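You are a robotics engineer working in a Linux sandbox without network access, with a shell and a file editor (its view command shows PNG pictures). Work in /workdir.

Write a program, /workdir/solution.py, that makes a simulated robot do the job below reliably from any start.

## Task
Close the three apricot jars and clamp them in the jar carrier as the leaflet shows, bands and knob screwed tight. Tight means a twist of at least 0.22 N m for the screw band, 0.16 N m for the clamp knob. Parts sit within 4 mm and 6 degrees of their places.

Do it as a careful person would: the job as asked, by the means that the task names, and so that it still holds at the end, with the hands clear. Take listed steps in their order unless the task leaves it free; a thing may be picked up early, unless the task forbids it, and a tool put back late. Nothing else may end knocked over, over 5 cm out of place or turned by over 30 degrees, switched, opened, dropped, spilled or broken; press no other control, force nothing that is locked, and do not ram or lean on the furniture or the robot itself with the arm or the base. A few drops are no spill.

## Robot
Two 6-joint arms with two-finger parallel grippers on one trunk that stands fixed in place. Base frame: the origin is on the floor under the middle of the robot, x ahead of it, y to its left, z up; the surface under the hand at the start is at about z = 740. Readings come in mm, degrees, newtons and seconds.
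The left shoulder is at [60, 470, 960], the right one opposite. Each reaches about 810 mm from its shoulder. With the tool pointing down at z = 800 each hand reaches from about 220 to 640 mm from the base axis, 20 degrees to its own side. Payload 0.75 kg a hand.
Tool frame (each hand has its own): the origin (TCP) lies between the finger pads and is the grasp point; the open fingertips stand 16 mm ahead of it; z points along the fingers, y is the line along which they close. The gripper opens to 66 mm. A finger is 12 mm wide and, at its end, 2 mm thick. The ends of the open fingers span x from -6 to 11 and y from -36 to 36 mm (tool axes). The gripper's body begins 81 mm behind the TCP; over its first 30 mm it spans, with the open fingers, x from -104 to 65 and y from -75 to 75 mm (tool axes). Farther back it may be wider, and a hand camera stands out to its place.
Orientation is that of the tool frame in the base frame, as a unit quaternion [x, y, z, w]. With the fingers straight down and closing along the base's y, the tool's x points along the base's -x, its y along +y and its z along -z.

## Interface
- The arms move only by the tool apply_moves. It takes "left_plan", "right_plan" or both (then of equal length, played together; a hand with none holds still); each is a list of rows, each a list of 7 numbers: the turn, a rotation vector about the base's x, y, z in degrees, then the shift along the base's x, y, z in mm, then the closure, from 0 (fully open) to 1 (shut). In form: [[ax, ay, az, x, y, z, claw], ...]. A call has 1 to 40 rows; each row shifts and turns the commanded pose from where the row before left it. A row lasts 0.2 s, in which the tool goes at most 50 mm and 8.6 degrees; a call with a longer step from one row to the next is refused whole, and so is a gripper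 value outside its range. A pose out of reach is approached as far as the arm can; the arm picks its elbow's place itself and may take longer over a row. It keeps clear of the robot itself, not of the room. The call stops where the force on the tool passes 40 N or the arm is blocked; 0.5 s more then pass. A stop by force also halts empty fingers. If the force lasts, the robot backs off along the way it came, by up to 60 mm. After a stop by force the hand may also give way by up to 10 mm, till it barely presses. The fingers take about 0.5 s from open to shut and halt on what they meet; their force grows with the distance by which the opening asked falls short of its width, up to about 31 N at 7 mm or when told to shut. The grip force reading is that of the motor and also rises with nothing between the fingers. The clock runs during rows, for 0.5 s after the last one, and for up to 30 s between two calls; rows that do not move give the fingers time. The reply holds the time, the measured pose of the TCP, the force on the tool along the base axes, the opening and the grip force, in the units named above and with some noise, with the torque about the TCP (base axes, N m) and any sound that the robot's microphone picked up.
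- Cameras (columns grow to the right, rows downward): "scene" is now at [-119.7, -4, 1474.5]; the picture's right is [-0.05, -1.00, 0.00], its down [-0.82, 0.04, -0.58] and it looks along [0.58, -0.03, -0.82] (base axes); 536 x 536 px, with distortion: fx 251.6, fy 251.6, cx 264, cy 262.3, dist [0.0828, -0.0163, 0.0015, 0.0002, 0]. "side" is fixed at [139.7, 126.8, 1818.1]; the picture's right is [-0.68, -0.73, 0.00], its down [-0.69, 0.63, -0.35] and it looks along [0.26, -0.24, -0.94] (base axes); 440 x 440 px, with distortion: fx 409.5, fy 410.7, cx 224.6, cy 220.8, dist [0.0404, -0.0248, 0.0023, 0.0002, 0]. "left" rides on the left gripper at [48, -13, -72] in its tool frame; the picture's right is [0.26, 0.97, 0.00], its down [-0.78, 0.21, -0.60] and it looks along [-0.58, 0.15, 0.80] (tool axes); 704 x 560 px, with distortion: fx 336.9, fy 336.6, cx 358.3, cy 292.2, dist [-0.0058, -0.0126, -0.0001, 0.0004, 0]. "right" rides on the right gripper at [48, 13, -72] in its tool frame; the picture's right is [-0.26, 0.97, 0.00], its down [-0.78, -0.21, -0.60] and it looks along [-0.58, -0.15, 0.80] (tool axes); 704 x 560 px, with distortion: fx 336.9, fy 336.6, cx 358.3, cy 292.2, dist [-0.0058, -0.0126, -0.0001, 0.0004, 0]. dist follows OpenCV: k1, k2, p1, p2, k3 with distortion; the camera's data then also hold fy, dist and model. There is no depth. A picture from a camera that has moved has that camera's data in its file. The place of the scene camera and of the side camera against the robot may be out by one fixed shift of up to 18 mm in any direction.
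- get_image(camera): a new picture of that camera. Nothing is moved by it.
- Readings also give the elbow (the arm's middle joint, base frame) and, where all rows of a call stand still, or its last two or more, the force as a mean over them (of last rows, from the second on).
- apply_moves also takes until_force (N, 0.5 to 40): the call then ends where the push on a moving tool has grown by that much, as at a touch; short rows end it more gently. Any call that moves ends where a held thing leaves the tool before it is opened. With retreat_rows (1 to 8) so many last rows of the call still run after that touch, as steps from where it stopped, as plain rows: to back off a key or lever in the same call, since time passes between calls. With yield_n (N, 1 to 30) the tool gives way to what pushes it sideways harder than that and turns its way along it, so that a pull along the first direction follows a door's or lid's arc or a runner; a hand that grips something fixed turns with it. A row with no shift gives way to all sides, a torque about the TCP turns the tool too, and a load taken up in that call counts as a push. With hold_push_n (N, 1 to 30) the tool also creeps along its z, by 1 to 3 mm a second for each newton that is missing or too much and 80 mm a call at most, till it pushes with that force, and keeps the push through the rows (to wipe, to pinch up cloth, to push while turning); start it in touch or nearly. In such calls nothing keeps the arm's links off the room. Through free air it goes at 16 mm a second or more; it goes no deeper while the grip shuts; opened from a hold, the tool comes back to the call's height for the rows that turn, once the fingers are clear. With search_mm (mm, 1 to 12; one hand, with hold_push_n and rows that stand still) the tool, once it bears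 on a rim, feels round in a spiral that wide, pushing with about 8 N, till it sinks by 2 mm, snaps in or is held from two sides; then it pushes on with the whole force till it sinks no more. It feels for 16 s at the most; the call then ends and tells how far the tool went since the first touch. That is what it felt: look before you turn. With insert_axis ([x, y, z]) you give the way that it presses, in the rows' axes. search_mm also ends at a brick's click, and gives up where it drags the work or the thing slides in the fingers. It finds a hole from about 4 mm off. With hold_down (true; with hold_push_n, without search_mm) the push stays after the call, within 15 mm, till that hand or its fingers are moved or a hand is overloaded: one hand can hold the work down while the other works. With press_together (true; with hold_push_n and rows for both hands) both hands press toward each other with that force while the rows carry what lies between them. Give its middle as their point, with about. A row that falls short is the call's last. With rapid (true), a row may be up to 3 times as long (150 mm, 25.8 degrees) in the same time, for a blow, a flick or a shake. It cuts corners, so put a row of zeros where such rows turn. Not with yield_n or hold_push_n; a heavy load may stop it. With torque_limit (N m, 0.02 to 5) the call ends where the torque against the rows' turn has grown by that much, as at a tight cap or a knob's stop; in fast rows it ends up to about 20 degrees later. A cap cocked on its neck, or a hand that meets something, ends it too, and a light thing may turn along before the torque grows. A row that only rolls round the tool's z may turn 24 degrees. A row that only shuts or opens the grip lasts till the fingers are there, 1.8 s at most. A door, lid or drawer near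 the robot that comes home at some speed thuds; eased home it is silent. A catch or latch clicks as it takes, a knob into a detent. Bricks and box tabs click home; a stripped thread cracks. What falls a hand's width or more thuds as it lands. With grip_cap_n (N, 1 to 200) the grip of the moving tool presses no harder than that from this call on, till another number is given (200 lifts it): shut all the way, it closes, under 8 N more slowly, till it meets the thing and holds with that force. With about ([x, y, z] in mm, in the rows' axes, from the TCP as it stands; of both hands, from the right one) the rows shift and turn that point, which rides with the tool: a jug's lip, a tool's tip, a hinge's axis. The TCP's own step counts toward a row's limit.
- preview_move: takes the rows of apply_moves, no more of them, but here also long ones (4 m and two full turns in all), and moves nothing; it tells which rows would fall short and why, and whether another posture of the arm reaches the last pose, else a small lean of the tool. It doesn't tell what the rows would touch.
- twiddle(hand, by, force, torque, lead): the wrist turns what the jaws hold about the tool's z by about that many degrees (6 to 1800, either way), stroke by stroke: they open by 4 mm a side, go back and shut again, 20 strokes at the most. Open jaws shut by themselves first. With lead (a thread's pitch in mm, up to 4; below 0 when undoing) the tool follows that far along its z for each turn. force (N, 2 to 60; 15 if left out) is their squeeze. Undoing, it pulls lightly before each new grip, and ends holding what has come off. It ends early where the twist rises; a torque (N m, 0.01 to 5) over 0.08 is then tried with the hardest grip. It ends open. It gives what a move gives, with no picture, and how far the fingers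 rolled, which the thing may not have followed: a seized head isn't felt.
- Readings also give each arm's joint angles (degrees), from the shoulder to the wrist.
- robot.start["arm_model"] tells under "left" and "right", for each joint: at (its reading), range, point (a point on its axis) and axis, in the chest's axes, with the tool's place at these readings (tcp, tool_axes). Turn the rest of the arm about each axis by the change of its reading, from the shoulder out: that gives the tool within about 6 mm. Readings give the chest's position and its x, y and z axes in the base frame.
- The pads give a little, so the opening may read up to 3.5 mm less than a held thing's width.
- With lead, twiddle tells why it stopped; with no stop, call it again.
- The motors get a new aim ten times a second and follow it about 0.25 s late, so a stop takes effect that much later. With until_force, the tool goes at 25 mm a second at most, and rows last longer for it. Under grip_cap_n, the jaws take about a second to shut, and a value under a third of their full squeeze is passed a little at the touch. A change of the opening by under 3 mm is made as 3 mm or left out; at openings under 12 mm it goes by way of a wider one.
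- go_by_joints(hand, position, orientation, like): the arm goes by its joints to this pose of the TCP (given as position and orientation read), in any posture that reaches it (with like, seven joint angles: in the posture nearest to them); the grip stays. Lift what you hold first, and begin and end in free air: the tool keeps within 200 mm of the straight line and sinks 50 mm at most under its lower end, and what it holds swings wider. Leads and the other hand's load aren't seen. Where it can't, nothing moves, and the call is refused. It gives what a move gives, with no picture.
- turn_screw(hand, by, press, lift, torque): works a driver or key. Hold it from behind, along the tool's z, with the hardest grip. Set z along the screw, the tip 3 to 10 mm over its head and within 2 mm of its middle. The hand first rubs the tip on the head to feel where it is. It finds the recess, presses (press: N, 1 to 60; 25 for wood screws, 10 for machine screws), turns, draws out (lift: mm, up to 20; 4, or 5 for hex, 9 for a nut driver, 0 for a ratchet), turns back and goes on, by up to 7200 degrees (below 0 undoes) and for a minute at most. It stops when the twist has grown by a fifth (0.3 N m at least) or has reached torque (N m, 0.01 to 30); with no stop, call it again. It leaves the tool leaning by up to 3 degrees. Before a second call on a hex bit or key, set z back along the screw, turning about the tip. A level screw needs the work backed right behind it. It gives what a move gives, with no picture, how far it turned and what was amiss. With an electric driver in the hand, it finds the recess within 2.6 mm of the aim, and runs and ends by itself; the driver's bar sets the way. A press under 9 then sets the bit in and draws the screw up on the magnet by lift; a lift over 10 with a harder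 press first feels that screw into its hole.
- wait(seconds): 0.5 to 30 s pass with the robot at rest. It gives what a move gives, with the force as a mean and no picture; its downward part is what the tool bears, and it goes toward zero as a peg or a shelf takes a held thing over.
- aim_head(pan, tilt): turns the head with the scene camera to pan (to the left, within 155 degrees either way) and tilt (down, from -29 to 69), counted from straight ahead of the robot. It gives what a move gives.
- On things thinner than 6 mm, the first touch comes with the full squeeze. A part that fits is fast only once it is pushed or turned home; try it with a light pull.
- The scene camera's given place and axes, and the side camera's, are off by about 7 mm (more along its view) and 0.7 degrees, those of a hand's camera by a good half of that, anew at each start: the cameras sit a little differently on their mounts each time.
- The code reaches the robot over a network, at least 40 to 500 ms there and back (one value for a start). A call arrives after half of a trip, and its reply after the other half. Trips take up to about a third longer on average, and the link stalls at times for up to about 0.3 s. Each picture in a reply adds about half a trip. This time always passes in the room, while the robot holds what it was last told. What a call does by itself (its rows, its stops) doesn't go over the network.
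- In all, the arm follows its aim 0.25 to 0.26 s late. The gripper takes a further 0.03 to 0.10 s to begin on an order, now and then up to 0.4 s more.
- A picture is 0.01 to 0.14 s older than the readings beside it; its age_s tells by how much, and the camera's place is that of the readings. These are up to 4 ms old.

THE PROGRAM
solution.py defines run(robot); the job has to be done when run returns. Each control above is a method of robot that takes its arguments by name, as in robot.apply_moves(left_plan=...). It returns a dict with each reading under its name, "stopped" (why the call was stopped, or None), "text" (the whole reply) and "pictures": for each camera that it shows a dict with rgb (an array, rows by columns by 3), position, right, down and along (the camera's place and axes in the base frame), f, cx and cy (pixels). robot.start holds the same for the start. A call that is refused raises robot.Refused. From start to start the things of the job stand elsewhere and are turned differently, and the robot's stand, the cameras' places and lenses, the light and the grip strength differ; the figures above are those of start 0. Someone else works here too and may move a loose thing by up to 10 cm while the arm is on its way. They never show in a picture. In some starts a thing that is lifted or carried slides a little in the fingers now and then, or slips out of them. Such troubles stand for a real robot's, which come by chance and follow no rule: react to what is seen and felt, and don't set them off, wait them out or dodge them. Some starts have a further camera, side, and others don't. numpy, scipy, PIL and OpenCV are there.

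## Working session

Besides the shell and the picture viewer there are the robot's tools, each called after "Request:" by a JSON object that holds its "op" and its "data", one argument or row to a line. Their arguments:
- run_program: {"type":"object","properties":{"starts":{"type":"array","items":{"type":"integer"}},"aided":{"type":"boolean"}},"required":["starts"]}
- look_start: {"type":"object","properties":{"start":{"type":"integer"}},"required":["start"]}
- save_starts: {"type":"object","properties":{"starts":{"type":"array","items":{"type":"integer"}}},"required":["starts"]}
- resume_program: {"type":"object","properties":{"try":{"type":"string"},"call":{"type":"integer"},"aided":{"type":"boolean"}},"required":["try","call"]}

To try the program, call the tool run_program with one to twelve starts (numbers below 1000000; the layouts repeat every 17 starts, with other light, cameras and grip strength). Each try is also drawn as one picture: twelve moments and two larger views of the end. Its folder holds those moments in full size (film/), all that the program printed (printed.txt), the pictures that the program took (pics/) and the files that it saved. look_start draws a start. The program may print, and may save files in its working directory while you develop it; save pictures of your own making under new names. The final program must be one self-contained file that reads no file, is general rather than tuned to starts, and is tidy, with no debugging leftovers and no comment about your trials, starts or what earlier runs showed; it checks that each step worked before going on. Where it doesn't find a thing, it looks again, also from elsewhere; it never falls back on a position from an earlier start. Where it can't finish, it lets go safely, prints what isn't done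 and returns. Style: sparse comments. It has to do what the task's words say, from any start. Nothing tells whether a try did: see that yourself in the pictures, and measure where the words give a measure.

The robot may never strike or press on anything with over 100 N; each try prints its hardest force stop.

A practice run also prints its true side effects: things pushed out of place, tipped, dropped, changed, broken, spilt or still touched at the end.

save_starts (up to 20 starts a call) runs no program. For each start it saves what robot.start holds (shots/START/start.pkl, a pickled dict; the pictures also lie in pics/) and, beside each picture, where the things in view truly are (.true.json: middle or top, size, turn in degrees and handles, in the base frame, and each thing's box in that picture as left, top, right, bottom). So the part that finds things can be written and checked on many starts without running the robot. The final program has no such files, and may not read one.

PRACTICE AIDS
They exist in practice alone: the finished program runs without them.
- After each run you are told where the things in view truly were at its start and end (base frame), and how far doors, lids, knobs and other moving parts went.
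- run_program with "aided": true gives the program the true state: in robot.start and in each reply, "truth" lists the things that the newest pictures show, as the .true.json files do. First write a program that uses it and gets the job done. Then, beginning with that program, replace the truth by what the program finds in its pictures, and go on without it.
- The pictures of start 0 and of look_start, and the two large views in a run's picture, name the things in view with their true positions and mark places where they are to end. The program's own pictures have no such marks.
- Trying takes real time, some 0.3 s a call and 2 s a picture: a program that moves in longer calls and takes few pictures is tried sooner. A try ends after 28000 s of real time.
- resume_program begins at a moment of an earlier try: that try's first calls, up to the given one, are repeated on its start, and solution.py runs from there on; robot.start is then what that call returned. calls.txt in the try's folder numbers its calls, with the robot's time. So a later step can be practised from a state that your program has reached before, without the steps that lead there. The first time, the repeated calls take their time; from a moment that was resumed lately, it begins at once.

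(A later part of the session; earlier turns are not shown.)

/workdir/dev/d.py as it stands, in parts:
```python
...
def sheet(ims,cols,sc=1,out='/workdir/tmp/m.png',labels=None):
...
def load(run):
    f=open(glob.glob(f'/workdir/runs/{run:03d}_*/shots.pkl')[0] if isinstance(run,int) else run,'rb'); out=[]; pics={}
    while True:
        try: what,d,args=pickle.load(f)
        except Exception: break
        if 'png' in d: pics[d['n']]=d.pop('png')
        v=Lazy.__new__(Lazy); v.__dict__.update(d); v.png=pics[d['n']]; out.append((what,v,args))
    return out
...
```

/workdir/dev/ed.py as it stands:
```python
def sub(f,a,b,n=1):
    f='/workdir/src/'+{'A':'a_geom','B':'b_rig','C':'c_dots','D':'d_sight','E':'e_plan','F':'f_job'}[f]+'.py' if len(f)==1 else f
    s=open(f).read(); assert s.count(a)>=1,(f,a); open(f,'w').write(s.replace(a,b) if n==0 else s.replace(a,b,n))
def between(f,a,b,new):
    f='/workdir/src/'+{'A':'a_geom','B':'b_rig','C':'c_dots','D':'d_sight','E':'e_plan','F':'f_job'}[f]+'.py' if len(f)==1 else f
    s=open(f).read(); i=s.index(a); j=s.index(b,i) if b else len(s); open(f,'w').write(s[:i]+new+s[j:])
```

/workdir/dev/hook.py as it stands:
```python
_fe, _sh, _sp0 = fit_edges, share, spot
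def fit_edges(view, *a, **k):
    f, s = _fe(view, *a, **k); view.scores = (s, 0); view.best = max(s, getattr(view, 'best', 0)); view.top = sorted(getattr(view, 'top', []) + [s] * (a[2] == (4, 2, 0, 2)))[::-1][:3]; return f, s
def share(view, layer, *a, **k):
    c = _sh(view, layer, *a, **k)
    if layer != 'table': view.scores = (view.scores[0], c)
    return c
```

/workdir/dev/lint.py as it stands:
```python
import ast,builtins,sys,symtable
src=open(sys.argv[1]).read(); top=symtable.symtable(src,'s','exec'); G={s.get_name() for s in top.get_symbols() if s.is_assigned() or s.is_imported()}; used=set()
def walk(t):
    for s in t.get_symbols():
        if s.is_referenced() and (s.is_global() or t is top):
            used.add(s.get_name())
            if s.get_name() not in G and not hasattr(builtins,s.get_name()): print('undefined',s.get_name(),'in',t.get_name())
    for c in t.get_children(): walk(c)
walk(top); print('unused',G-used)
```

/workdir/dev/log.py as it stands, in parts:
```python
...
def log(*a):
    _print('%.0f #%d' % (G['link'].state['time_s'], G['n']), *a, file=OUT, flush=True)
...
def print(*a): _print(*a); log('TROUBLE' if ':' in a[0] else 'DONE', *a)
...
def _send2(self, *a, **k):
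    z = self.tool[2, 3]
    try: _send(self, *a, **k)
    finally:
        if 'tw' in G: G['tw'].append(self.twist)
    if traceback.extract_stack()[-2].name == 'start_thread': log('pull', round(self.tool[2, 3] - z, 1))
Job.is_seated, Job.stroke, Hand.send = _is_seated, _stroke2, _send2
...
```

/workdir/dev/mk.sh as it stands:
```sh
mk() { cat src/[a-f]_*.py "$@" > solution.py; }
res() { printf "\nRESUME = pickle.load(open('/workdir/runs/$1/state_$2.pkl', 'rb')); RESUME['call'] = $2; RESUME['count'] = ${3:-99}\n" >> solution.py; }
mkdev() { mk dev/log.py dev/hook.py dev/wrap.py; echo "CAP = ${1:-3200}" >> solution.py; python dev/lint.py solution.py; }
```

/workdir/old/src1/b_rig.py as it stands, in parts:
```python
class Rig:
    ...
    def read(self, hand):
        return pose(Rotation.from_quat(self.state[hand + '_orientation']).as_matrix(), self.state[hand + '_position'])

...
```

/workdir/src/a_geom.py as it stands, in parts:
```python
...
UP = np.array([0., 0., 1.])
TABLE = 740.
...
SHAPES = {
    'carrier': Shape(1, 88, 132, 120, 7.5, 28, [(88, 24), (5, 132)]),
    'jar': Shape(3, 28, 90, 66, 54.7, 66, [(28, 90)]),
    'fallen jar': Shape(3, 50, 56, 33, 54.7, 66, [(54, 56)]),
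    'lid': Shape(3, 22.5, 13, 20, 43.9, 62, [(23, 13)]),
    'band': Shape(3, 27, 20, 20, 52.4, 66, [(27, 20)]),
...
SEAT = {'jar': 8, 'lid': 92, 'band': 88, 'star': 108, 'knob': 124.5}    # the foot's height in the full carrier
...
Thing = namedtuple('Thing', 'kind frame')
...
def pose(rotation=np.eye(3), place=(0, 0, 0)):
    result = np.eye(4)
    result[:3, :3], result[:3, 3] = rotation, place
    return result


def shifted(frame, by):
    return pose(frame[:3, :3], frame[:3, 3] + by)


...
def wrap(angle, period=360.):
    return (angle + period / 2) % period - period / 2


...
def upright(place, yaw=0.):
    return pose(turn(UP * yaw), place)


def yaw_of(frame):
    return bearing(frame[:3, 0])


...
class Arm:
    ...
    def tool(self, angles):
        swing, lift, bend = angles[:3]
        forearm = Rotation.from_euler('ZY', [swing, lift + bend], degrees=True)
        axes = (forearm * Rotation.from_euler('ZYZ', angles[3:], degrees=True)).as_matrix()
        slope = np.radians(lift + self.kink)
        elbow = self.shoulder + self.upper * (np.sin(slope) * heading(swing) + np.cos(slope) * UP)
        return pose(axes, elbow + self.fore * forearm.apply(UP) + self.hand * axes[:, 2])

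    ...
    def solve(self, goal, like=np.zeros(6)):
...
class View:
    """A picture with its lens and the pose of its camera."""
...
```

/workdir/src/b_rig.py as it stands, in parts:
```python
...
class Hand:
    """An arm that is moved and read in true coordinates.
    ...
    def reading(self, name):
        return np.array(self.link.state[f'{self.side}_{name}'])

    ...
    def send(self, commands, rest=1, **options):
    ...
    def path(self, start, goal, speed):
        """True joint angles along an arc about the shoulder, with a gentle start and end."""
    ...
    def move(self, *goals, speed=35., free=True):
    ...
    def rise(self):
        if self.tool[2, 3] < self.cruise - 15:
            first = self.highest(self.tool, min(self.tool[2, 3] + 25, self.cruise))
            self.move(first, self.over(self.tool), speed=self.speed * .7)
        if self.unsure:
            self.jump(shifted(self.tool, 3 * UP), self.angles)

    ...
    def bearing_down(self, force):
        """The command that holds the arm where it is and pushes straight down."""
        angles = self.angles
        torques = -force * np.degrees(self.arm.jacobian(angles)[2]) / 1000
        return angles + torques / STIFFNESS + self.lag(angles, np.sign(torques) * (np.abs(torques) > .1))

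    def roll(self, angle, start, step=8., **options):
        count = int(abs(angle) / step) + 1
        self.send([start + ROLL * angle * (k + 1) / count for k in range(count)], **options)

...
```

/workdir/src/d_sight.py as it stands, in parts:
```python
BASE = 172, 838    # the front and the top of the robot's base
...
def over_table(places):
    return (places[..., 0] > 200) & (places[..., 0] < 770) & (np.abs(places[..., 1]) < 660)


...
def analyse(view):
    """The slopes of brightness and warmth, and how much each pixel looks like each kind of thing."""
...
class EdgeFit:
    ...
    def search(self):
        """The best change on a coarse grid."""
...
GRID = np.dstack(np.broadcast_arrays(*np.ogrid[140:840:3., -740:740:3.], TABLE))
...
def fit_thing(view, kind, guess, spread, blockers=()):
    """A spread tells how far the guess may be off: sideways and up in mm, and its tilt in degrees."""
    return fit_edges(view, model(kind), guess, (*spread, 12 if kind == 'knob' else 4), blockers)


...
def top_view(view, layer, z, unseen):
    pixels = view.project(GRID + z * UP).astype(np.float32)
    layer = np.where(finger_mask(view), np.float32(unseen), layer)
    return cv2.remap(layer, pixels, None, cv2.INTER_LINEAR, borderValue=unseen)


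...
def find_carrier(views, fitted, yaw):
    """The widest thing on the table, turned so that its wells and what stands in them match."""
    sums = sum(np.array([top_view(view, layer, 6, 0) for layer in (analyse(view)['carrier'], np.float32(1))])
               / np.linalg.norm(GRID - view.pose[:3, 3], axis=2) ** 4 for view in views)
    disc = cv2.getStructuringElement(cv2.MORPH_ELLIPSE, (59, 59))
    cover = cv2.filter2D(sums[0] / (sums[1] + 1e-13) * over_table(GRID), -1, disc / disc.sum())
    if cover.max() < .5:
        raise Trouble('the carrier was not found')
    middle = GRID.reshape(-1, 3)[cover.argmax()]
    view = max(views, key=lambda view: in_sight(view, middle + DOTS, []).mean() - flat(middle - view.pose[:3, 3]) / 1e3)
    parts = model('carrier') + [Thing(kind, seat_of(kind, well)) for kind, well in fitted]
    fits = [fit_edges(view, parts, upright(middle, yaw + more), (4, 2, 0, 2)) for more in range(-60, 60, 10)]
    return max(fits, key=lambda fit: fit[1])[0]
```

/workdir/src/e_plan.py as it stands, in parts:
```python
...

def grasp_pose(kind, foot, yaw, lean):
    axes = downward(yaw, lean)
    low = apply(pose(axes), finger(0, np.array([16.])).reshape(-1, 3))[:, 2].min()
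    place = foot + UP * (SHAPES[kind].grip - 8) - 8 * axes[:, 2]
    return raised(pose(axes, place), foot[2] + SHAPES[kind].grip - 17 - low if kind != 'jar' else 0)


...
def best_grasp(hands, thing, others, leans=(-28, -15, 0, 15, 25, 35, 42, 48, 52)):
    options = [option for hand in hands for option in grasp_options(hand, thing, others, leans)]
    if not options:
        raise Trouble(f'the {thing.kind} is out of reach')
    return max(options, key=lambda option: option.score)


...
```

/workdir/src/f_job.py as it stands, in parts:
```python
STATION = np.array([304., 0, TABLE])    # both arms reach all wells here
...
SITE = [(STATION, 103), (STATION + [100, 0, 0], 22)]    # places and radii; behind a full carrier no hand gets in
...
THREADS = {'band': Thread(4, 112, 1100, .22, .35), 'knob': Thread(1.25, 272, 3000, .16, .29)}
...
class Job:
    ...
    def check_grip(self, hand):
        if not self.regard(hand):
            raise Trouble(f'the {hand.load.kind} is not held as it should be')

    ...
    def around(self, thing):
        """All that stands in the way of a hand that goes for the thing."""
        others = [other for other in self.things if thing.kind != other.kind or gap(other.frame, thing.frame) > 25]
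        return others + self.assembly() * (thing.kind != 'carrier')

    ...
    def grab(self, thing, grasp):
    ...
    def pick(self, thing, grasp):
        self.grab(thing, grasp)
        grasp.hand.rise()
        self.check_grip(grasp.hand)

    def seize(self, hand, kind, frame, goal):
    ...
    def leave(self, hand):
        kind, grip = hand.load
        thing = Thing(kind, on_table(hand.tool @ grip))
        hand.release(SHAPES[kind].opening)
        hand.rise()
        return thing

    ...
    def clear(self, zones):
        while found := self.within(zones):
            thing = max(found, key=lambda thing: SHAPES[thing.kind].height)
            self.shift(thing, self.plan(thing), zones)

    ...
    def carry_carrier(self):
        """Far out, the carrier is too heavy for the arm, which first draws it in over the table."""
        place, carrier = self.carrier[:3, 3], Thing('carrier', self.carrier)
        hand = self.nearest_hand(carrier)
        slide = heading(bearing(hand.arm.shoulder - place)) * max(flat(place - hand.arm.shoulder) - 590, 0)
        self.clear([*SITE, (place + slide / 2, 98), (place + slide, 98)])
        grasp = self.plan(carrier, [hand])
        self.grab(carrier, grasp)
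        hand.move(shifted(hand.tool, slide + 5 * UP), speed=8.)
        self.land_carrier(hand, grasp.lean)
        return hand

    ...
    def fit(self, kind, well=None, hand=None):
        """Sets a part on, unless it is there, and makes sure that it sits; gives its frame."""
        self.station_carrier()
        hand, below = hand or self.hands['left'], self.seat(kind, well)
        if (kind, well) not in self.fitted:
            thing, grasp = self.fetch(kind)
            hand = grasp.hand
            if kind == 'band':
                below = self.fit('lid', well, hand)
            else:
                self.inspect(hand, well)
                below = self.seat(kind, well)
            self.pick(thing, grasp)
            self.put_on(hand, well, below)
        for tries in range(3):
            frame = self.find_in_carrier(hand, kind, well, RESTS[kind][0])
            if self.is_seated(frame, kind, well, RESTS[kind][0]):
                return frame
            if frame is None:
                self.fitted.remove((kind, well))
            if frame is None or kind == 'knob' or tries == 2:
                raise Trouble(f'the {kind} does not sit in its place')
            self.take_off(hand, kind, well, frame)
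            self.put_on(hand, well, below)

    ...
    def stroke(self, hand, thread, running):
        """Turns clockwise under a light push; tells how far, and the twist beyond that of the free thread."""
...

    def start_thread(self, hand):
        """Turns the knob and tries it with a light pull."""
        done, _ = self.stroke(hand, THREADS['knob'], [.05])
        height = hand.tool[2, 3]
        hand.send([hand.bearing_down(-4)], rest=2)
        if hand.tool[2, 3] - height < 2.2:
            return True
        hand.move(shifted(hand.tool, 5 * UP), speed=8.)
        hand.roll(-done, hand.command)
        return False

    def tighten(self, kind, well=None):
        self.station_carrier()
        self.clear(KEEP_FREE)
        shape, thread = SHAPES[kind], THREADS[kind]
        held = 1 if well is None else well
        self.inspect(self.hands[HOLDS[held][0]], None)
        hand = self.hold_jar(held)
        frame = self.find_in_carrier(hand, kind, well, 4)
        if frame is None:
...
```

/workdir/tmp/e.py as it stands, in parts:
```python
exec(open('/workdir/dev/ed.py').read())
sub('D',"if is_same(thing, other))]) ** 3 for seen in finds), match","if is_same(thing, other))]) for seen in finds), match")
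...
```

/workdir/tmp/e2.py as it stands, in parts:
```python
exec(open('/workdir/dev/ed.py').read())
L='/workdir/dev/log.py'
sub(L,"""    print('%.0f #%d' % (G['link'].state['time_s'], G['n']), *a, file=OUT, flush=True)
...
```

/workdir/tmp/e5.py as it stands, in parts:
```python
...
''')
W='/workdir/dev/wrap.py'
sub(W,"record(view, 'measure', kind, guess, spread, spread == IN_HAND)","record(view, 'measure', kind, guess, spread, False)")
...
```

```bash
cd /workdir; cat dev/d.py | head -30; cat > dev/x21.py <<'E'
exec(open('/workdir/dev/d.py').read())
import glob
np.set_printoptions(precision=1, suppress=True)
for r in sorted(glob.glob('/workdir/runs/049*')+glob.glob('/workdir/runs/05[01]*')):
    R=load(r+'/shots.pkl'); car=None; out=[]
    for w,v,a in R:
        if w=='carrier': car=a[0]
        if w=='measure' and a[0]=='knob' and a[3] and ('offer' in v.tag or 'set_on' in v.tag):
            k=a[1]; true=k[2,3]-(TABLE+SEAT['star'])
            if true>45: continue
            res=[]
            for dz in (27,):
                star,s=fit_thing(v,'star',upright(k[:3,3]-dz*UP,yaw_of(car)),(1.5,4,1.5),[Thing('knob',k)])
                res.append('%5.1f (%2d)'%(k[2,3]-star[2,3],s*100))
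            out.append('%s nominal %5.1f got %s'%(v.tag[-6:],true,' '.join(res)))
    print(r[-10:],' | '.join(out))
E
python dev/x21.py
```

```text
import pickle,json,glob,sys,time
for f in ('a_geom','b_rig','c_dots','d_sight','e_plan'): exec(open(f'/workdir/src/{f}.py').read())
exec(open('/workdir/dev/hook.py').read())
_refine=EdgeFit.refine
np.set_printoptions(precision=1, suppress=True, linewidth=200)
def V(d): v=View.__new__(View); v.__dict__.update(d); return v
def layout(n):
    T={}
    for f in glob.glob(f'/workdir/shots/{n}/pics/*.true.json'):
        j=json.load(open(f)); j=j if isinstance(j,list) else j['things']
        for t in j: T[(t['name'],tuple(t['centre']))]=t
    return list(T.values())
def as_things(truth):
    out=[]
    for t in truth:
        k=t['name'].split()[-1]
        if k not in SHAPES: continue
        p=np.array(t['centre'],float)-UP*SHAPES[k].height/2; y=t['yaw']+90
        if k=='star': p=p-16.1*heading(y)
        out.append(Thing(k,upright(p,y)))
    return out
def sheet(ims,cols,sc=1,out='/workdir/tmp/m.png',labels=None):
    ims=[cv2.resize(np.ascontiguousarray(i),None,fx=sc,fy=sc,interpolation=cv2.INTER_AREA if sc<1 else cv2.INTER_LINEAR) for i in ims]
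    H=max(i.shape[0] for i in ims);W=max(i.shape[1] for i in ims); o=np.zeros(((len(ims)+cols-1)//cols*H,cols*W,3),np.uint8)
    for k,i in enumerate(ims):
        if i.ndim==2: i=np.dstack([i]*3)
        i=np.ascontiguousarray(np.clip(i,0,255).astype(np.uint8))
        if labels: cv2.putText(i,str(labels[k]),(3,13),0,.45,(255,255,0),1)
        o[k//cols*H:k//cols*H+i.shape[0],k%cols*W:k%cols*W+i.shape[1]]=i
    cv2.imwrite(out,o[...,::-1])
49_start32 regard nominal  28.8 got  30.9 (86) | regard nominal  23.3 got  25.0 (91)
49_start33 regard nominal  29.8 got  30.3 (84) | regard nominal  22.4 got  26.6 (97)
49_start34 regard nominal  32.6 got  30.5 (86) | regard nominal  24.4 got  22.4 (97)
49_start35 regard nominal  33.3 got  31.4 (88) | regard nominal  22.7 got  26.9 (95)
49_start36 regard nominal  31.7 got  29.3 (89) | regard nominal  22.9 got  22.9 (84)
49_start37 regard nominal  30.8 got  29.6 (97) | regard nominal  23.7 got  24.1 (98)
49_start38 regard nominal  31.8 got  32.0 (88) | regard nominal  22.8 got  24.2 (87)
49_start39 
49_start40 regard nominal  32.0 got  29.9 (95) | regard nominal  22.6 got  23.6 (93)
49_start41 regard nominal  34.0 got  31.5 (94) | regard nominal  22.7 got  23.1 (95)
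49_start44 regard nominal  32.9 got  32.9 (94) | regard nominal  21.2 got  27.0 (93)
49_start46 regard nominal  32.9 got  34.5 (79) | regard nominal  23.4 got  22.8 (87)
50_start42 regard nominal  30.3 got  30.0 (91) | regard nominal  23.3 got  28.0 (90)
50_start43 regard nominal  32.0 got  29.6 (84) | regard nominal  22.9 got  23.5 (93)
50_start45 regard nominal  33.5 got  33.2 (93) | regard nominal  22.5 got  23.3 (87)
50_start47 regard nominal  32.8 got  35.3 (90) | regard nominal  23.3 got  25.8 (99)
50_start48 regard nominal  32.4 got  33.7 (94) | regard nominal  22.7 got  27.5 (96)
50_start49 regard nominal  31.6 got  31.6 (93) | regard nominal  23.0 got  22.7 (93)
50_start50 regard nominal  31.9 got  31.3 (90) | regard nominal  23.0 got  27.1 (96)
50_start53 regard nominal  31.6 got  31.3 (95) | regard nominal  22.4 got  27.3 (96)
50_start54 regard nominal  30.7 got  34.2 (90) | regard nominal  22.2 got  23.8 (99)
50_start55 regard nominal  32.9 got  36.9 (93) | regard nominal  22.7 got  24.4 (79)
50_start56 regard nominal  31.7 got  31.5 (88) | regard nominal  23.5 got  27.6 (95)
50_start58 regard nominal  32.8 got  32.1 (93) | regard nominal  23.3 got  23.1 (88)
_start1064 
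start11073 regard nominal  30.1 got  35.0 (92) | regard nominal  23.3 got  25.8 (95)
start12189 regard nominal  30.0 got  29.2 (94) | regard nominal  24.3 got  23.9 (88)
start13296 regard nominal  32.2 got  30.2 (90) | regard nominal  23.0 got  23.0 (94)
_start2201 regard nominal  32.9 got  31.2 (96) | regard nominal  23.1 got  22.9 (87)
_start3307 regard nominal  32.4 got  32.3 (90) | regard nominal  22.8 got  23.6 (87)
_start4410 regard nominal  32.9 got  31.6 (99) | regard nominal  23.5 got  22.9 (92)
_start5520 regard nominal  33.2 got  31.6 (89) | regard nominal  23.8 got  24.8 (80)
_start6631 regard nominal  32.3 got  32.5 (96) | regard nominal  22.7 got  28.4 (85)
_start7745 regard nominal  30.8 got  29.9 (85) | regard nominal  22.4 got  23.0 (88)
_start8852 regard nominal  31.7 got  32.3 (96) | regard nominal  22.5 got  23.3 (93)
_start9967 regard nominal  32.8 got  32.2 (92) | regard nominal  22.7 got  27.4 (93)
```

```bash
cd /workdir; cp -r src old/src_053; cat > solution.py <<'E'
def run(robot):
    def show(n, r): print(n, r['left_position'], r['left_contact_force'], r['left_moment'], r['left_gripper_width'], r['left_joint angles'], r.get('stopped'))
    show('start', robot.start)
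    print(robot.get_image(camera='left')['pictures']['left']['position'])
    for k in range(8):
        show('up %d' % (2 * k + 2), robot.apply_moves(left_plan=[[0, 0, 0, 0, 0, 2, 1], [0, 0, 0, 0, 0, 0, 1], [0, 0, 0, 0, 0, 0, 1]]))
    robot.get_image(camera='left')
    for k in range(8):
        show('down %d' % (13 - 3 * k), robot.apply_moves(left_plan=[[0, 0, 0, 0, 0, -3, 1], [0, 0, 0, 0, 0, 0, 1], [0, 0, 0, 0, 0, 0, 1]]))
    robot.get_image(camera='left')
E
```

```text
(no output)
```

Request:
{"op": "resume_program", "data": {
  "try": "053_start52",
  "call": 986
}}

```text
start 52: the program ran to its end; ended at 1690 s after 19 calls; force stops 0; side effects: jc knob is still touched; picture: runs/054_start52/film.png
truly, at the start (base frame, mm): jar carrier middle [381.0, 81.0, 806.0], turned 179.0 degrees; apricot jar middle [601.0, 226.0, 785.0], turned 12.0 degrees; sealing lid middle [315.0, -170.0, 746.0], turned -38.0 degrees; apricot jar middle [589.0, 130.0, 785.0], turned 116.0 degrees; sealing lid middle [436.0, -132.0, 746.0], turned 67.0 degrees; apricot jar middle [313.0, 347.0, 785.0], turned -158.0 degrees; sealing lid middle [456.0, -387.0, 746.0], turned -39.0 degrees; clamp star middle [546.0, 546.0, 748.0], turned -45.0 degrees; screw band middle [564.0, 42.0, 750.0], turned 89.0 degrees; screw band middle [582.0, -99.0, 750.0], turned 81.0 degrees; screw band middle [555.0, -250.0, 750.0], turned 28.0 degrees; clamp knob middle [689.0, 196.0, 754.0], turned 178.0 degrees
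truly, at the end (base frame, mm): jar carrier middle [306.0, -3.0, 806.0], turned 149.0 degrees; apricot jar middle [280.0, 43.0, 793.0], turned -23.0 degrees; sealing lid middle [359.0, -4.0, 839.0], turned -89.0 degrees; apricot jar middle [280.0, -47.0, 794.0], turned 34.0 degrees; sealing lid middle [281.0, -47.0, 839.0], turned 85.0 degrees; apricot jar middle [358.0, -4.0, 794.0], turned -135.0 degrees; sealing lid middle [280.0, 43.0, 838.0], turned 69.0 degrees; clamp star middle [322.0, -2.0, 856.0], turned -90.0 degrees; screw band middle [280.0, -47.0, 839.0], turned 170.0 degrees; screw band middle [280.0, 43.0, 838.0], turned -35.0 degrees; screw band middle [358.0, -4.0, 839.0], turned -179.0 degrees; clamp knob middle [306.0, -3.0, 885.0], turned 7.0 degrees
start [302.3, -0.4, 898.6] [-6.8, 14.9, -18.0] [-0.27, -0.1, 0.03] 34.1 [61.6, 38.2, 0.0, 63.5, 3.0, 77.4, -137.3] None
[ 3.557e+02 -9.000e-01  9.686e+02]
up 2 [302.4, -0.6, 898.8] [-7.1, 12.1, -17.8] [-0.28, -0.09, 0.01] 34.1 [61.6, 38.2, 0.0, 63.5, 3.0, 77.4, -137.3] None
up 4 [302.4, -0.3, 899.7] [-6.9, 11.3, -18.7] [-0.27, -0.08, 0.01] 34.1 [61.6, 38.2, 0.0, 63.3, 3.0, 77.7, -137.3] None
up 6 [302.6, -0.2, 900.6] [-6.6, 12.1, -18.7] [-0.29, -0.05, 0.03] 34.1 [61.6, 38.2, 0.0, 63.1, 3.0, 77.9, -137.2] None
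up 8 [302.5, -0.1, 900.8] [-2.6, 5.8, -19.2] [-0.32, -0.12, 0.02] 34.1 [61.6, 38.2, 0.0, 63.1, 3.0, 78.1, -137.2] None
up 10 [302.0, 0.7, 901.1] [-4.8, 7.1, -19.5] [-0.3, -0.08, 0.01] 34.1 [61.6, 38.2, 0.0, 63.0, 3.0, 78.4, -137.2] None
up 12 [301.8, 0.1, 902.8] [-2.3, 4.8, -18.6] [-0.26, -0.08, 0.0] 34.1 [61.6, 38.2, 0.0, 62.7, 3.0, 78.7, -137.2] None
up 14 [301.8, 0.7, 904.1] [-4.3, 7.2, -20.5] [-0.28, -0.1, 0.03] 34.1 [61.6, 38.2, 0.0, 62.5, 3.0, 79.1, -137.2] None
up 16 [302.3, 0.3, 906.6] [-4.1, 8.1, -20.4] [-0.31, -0.06, -0.01] 34.1 [61.6, 38.2, 0.0, 62.0, 3.0, 79.6, -137.2] None
down 13 [302.5, -0.1, 906.9] [-2.4, 3.7, -16.0] [0.13, 0.18, -0.01] 34.1 [61.6, 38.2, 0.0, 62.0, 3.0, 79.5, -137.2] None
down 10 [303.0, -1.9, 907.0] [1.9, -4.5, -14.0] [0.19, 0.19, 0.0] 34.1 [61.6, 38.2, 0.0, 62.0, 3.0, 79.0, -137.2] None
down 7 [303.3, -2.3, 905.3] [4.9, -9.5, -12.1] [0.19, 0.17, -0.01] 34.1 [61.6, 38.2, 0.0, 62.2, 3.0, 78.5, -137.2] None
down 4 [303.5, -2.6, 904.1] [3.8, -7.8, -12.5] [0.17, 0.17, 0.03] 34.1 [61.6, 38.2, 0.0, 62.5, 3.0, 78.0, -137.2] None
down 1 [303.3, -1.9, 900.9] [3.6, -6.9, -11.7] [0.19, 0.15, 0.0] 34.1 [61.6, 38.2, 0.0, 63.1, 3.0, 77.4, -137.2] None
down -2 [303.4, -2.3, 898.6] [3.3, -6.7, -11.5] [0.22, 0.14, -0.03] 34.1 [61.6, 38.2, 0.0, 63.5, 3.0, 76.8, -137.2] None
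down -5 [303.7, -2.3, 897.4] [3.1, -4.7, -10.2] [0.2, 0.21, 0.0] 34.1 [61.6, 38.2, 0.0, 63.8, 3.0, 76.4, -137.2] None
down -8 [304.6, -3.3, 896.7] [7.6, -13.2, -3.7] [0.66, 0.18, 0.03] 34.1 [61.6, 38.2, 0.0, 63.9, 3.0, 75.9, -137.3] None
```

```bash
cd /workdir; grep -l " > " runs/*/out.txt | tr '\n' ' '; python - <<'E'
import glob,re,numpy as np
for f in glob.glob('/workdir/runs/*/out.txt'):
    last={}
    rows=[]
    for l in open(f):
        m=re.search(r'> \d+ (\w) (\S+) \[(.*?)\] tilt (\S+) w (\S+) F \[(.*?)\]',l)
        if not m: continue
        p=np.array(m[3].split(),float); F=np.array(m[6].split(),float); s=m[1]
        if s in last and abs(p[0]-304)<70 and abs(p[1])<70 and float(m[4])<5:
            rows.append((p[2]-last[s][2],F[2],m[2],m[5]))
        last[s]=p
    if rows:
        print(f[-22:-8],'up',sorted(round(r[1]) for r in rows if r[0]>1),'down',sorted(round(r[1]) for r in rows if r[0]<-1))
E
```

```text
runs/036_start15/out.txt runs/036_start3/out.txt runs/047_start30/out.txt ns/047_start30 up [-7, -4, -3, -1] down [-4, -2, -1, 0, 0, 0, 2, 2, 3, 3, 3, 4, 4]
```

```bash
cd /workdir; python - <<'E'
exec(open('dev/ed.py').read())
between('F','    def start_thread','    def tighten','''    def start_thread(self, hand):
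        """Turns the knob and pulls at it by small steps, until it resists or comes up."""
        done, _ = self.stroke(hand, THREADS['knob'], [.05])
        height = hand.tool[2, 3]
        for _ in range(15):
            hand.send([hand.arm.solve(shifted(hand.arm.tool(hand.command), 1.5 * UP), hand.command)], rest=2)
            if hand.reading('contact_force')[2] < -10:
                return True
            if hand.tool[2, 3] > height + 5:
                break
        hand.roll(-done, hand.command)
        return False

''')
sub('F','''        self.grab(thing, grasp)
        grasp.hand.rise()
        self.check_grip(grasp.hand)
''','''        hand = grasp.hand
        self.grab(thing, grasp)
        slide = way_out(thing.kind, hand.tool[:3, 3])
        if slide.any():
            hand.move(shifted(hand.tool, slide + 5 * UP), speed=8.)
        hand.rise()
        self.check_grip(hand)
''')
sub('F','''        self.clear([*SITE, (place + slide / 2, 98)''','''        slide += way_out('carrier', place)
        self.clear([*SITE, (place + slide / 2, 98)''')
sub('E','''def grasp_pose(''','''def way_out(kind, place):
    """The shift that brings a thing out from under the robot's base, which overhangs the table."""
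    return np.array([max(BASE[0] + 20 + SHAPES[kind].radius - place[0], 0), 0, 0])


def grasp_pose(''')
sub('D','''    cover = cv2.filter2D(sums[0] / (sums[1] + 1e-13) * over_table(GRID), -1, disc / disc.sum())
    if cover.max() < .5:''','''    cover = cv2.filter2D((sums[0] / (sums[1] + 1e-13) - .4) * over_table(GRID), -1, disc / disc.sum())
    if cover.max() < .1:''')
E
cat > dev/x22.py <<'E'
exec(open('/workdir/dev/d.py').read())
import re,os
def views_of(run,lo,hi):
    out=[]
    for f in sorted(glob.glob(f'/workdir/runs/{run}/pics/*.json'),key=lambda f:int(os.path.basename(f).split('_')[0])):
        n,side=os.path.basename(f)[:-5].split('_')
        if not lo<=int(n)<=hi: continue
        p=json.load(open(f)); p['rgb']=cv2.imread(f[:-4]+'png')[...,::-1]; v=View(p); v.side=side; v.width=66; v.n=n
        s=1 if side=='left' else -1
        m=pose(Rotation.from_matrix(np.array([[.26*s,.97,0],[-.78,.21*s,-.6],[-.58,.15*s,.8]]).T).as_matrix(),[48,-13*s,-72])
        v.tool=v.pose@np.linalg.inv(m); out.append(v)
    return out
if __name__=='__main__':
    vs=views_of('053_start65',406,435); print(len(vs))
    sums = sum(np.array([top_view(view, layer, 6, 0) for layer in (analyse(view)['carrier'], np.float32(1))])
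               / np.linalg.norm(GRID - view.pose[:3, 3], axis=2) ** 4 for view in vs)
    r=sums[0]/(sums[1]+1e-13)
    sheet([255*r[::-1,::-1],255*(r*over_table(GRID))[::-1,::-1]],1,2)
    f=find_carrier(vs,[],0); print(f[:3,3],yaw_of(f))
E
python dev/x22.py
```

```text
14
[231.7  15.2 739. ] 9.708236982328264
```

View /workdir/tmp/m.png

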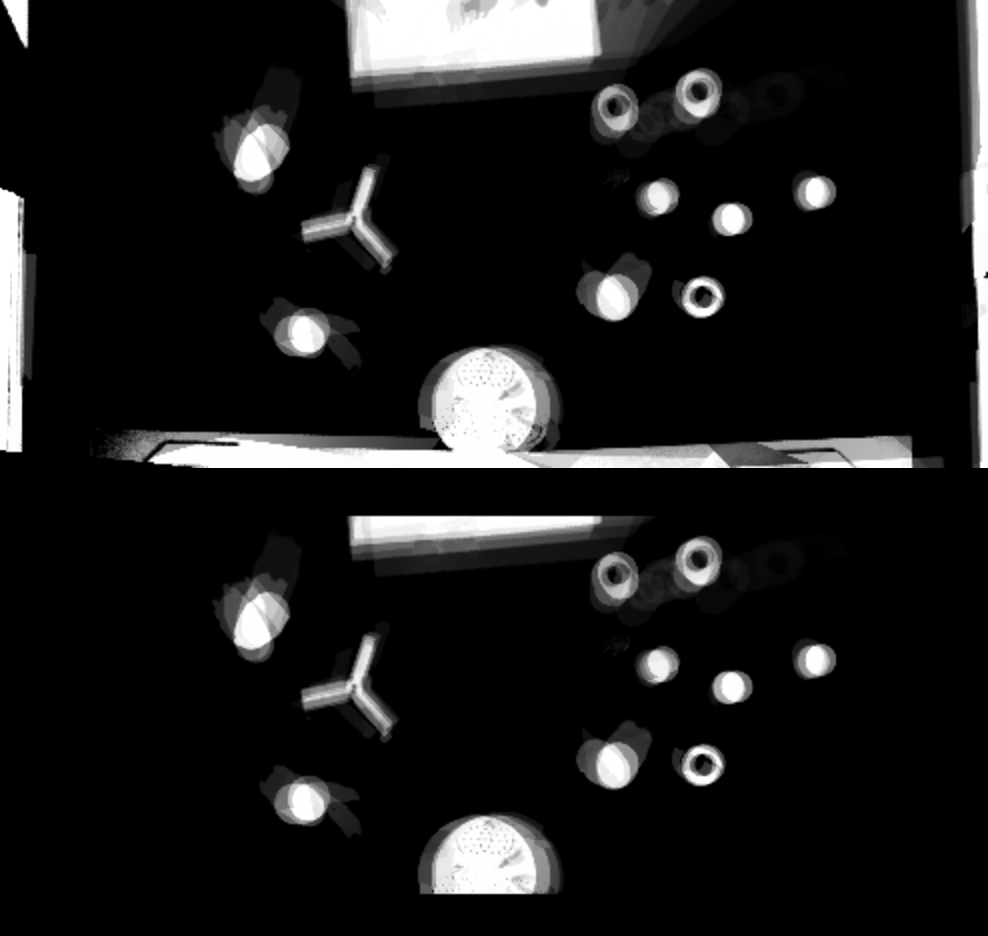

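```bash
cd /workdir; python - <<'E'
exec(open('dev/ed.py').read())
sub('/workdir/dev/wrap.py' if 'pull' in open('dev/wrap.py').read() else '/workdir/dev/log.py',"log('pull', round(self.tool[2, 3] - z, 1))","log('pull', round(self.tool[2, 3], 1), self.reading('contact_force')[2])")
E
cat > dev/sends.py <<'E'
SENDS = open('sends.pkl', 'wb')
_send3 = Hand.send
def _send4(self, commands, *a, **k):
    names = [f.name for f in traceback.extract_stack()[-6:-1] if not f.name.startswith('_')]
    d = dict(side=self.side, names=names, load=self.load and self.load.kind, a0=self.angles, c0=self.command, sag=self.sag.copy(), cs=np.array(commands), F0=self.reading('contact_force'), t0=self.link.state['time_s'], unsure=self.unsure, kink=self.arm.kink)
    try: _send3(self, commands, *a, **k)
    finally:
        d.update(a1=self.angles, c1=self.command, F=self.reading('contact_force'), M=self.reading('moment'), t1=self.link.state['time_s'], stopped=self.link.state['stopped'], w=self.width, p=self.tool[:3, 3], raw=self.reading('joint angles'))
        pickle.dump(d, SENDS); SENDS.flush()
Hand.send = _send4
E
cat > dev/exp2.py <<'E'
def _drag(job):
    pick = int(abs(G['start']['left_position'][0]) * 10) % 6
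    target = np.array([*[(212, 20), (225, -50), (240, 70), (205, 0), (215, -25), (230, 35)][pick], TABLE])
    job.clear([(target, 100), ((target + STATION) / 2, 100)])
    carrier = Thing('carrier', job.carrier)
    grasp = best_grasp(job.hands.values(), carrier, job.around(carrier), [0]); hand = grasp.hand
    job.grab(carrier, grasp)
    try: hand.move(shifted(hand.tool, target - job.carrier[:3, 3] + 4 * UP), speed=4.)
    except Trouble as t: log('drag', t)
    log('dragged', target, hand.tool[:3, 3], hand.reading('contact_force'))
    hand.move(shifted(hand.tool, -4 * UP), speed=4.)
    job.leave(hand)
_steps5 = Job.steps
def _steps6(self):
    S = list(_steps5(self)); return S[:1] + [('drag', lambda: G.setdefault('dragged', 0) or (G.update(dragged=1), _drag(self)), ())] + S[1:]
Job.steps = _steps6
_stroke5 = Job.stroke
def _stroke6(self, hand, thread, running):
    if thread is THREADS['knob'] and not G.get('skipped') and int(abs(G['start']['left_position'][1]) * 10) % 2:
        G['skipped'] = 1; log('skipped stroke'); hand.send([hand.bearing_down(3)]); return 0, 0
    return _stroke5(self, hand, thread, running)
Job.stroke = _stroke6
E
. dev/mk.sh; mk dev/log.py dev/hook.py dev/wrap.py dev/sends.py dev/exp2.py; echo "CAP = 3600" >> solution.py; python dev/lint.py solution.py; grep -n "_send2" dev/*.py | cut -c1-150; python -c "import ast;ast.parse(open('solution.py').read())"
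```

```text
undefined RESUME in _init
undefined RESUME in _jinit
undefined RESUME in _rest
unused {'_st', '_sp0', 'CAP', 'sys', '_', 'as_things'}
dev/log.py:62:def _send2(self, *a, **k):
dev/log.py:68:Job.is_seated, Job.stroke, Hand.send = _is_seated, _stroke2, _send2
```

```bash
cd /workdir; sed -i "s/if traceback.extract_stack()\[-2\].name == 'start_thread': log('pull'/if 'start_thread' in [f.name for f in traceback.extract_stack()[-3:-1]]: log('pull'/" dev/log.py; grep -n "log('pull'" dev/log.py; . dev/mk.sh; mk dev/log.py dev/hook.py dev/wrap.py dev/sends.py dev/exp2.py; echo "CAP = 3600" >> solution.py
```

```text
67:    if 'start_thread' in [f.name for f in traceback.extract_stack()[-3:-1]]: log('pull', round(self.tool[2, 3], 1), self.reading('contact_force')[2])
```

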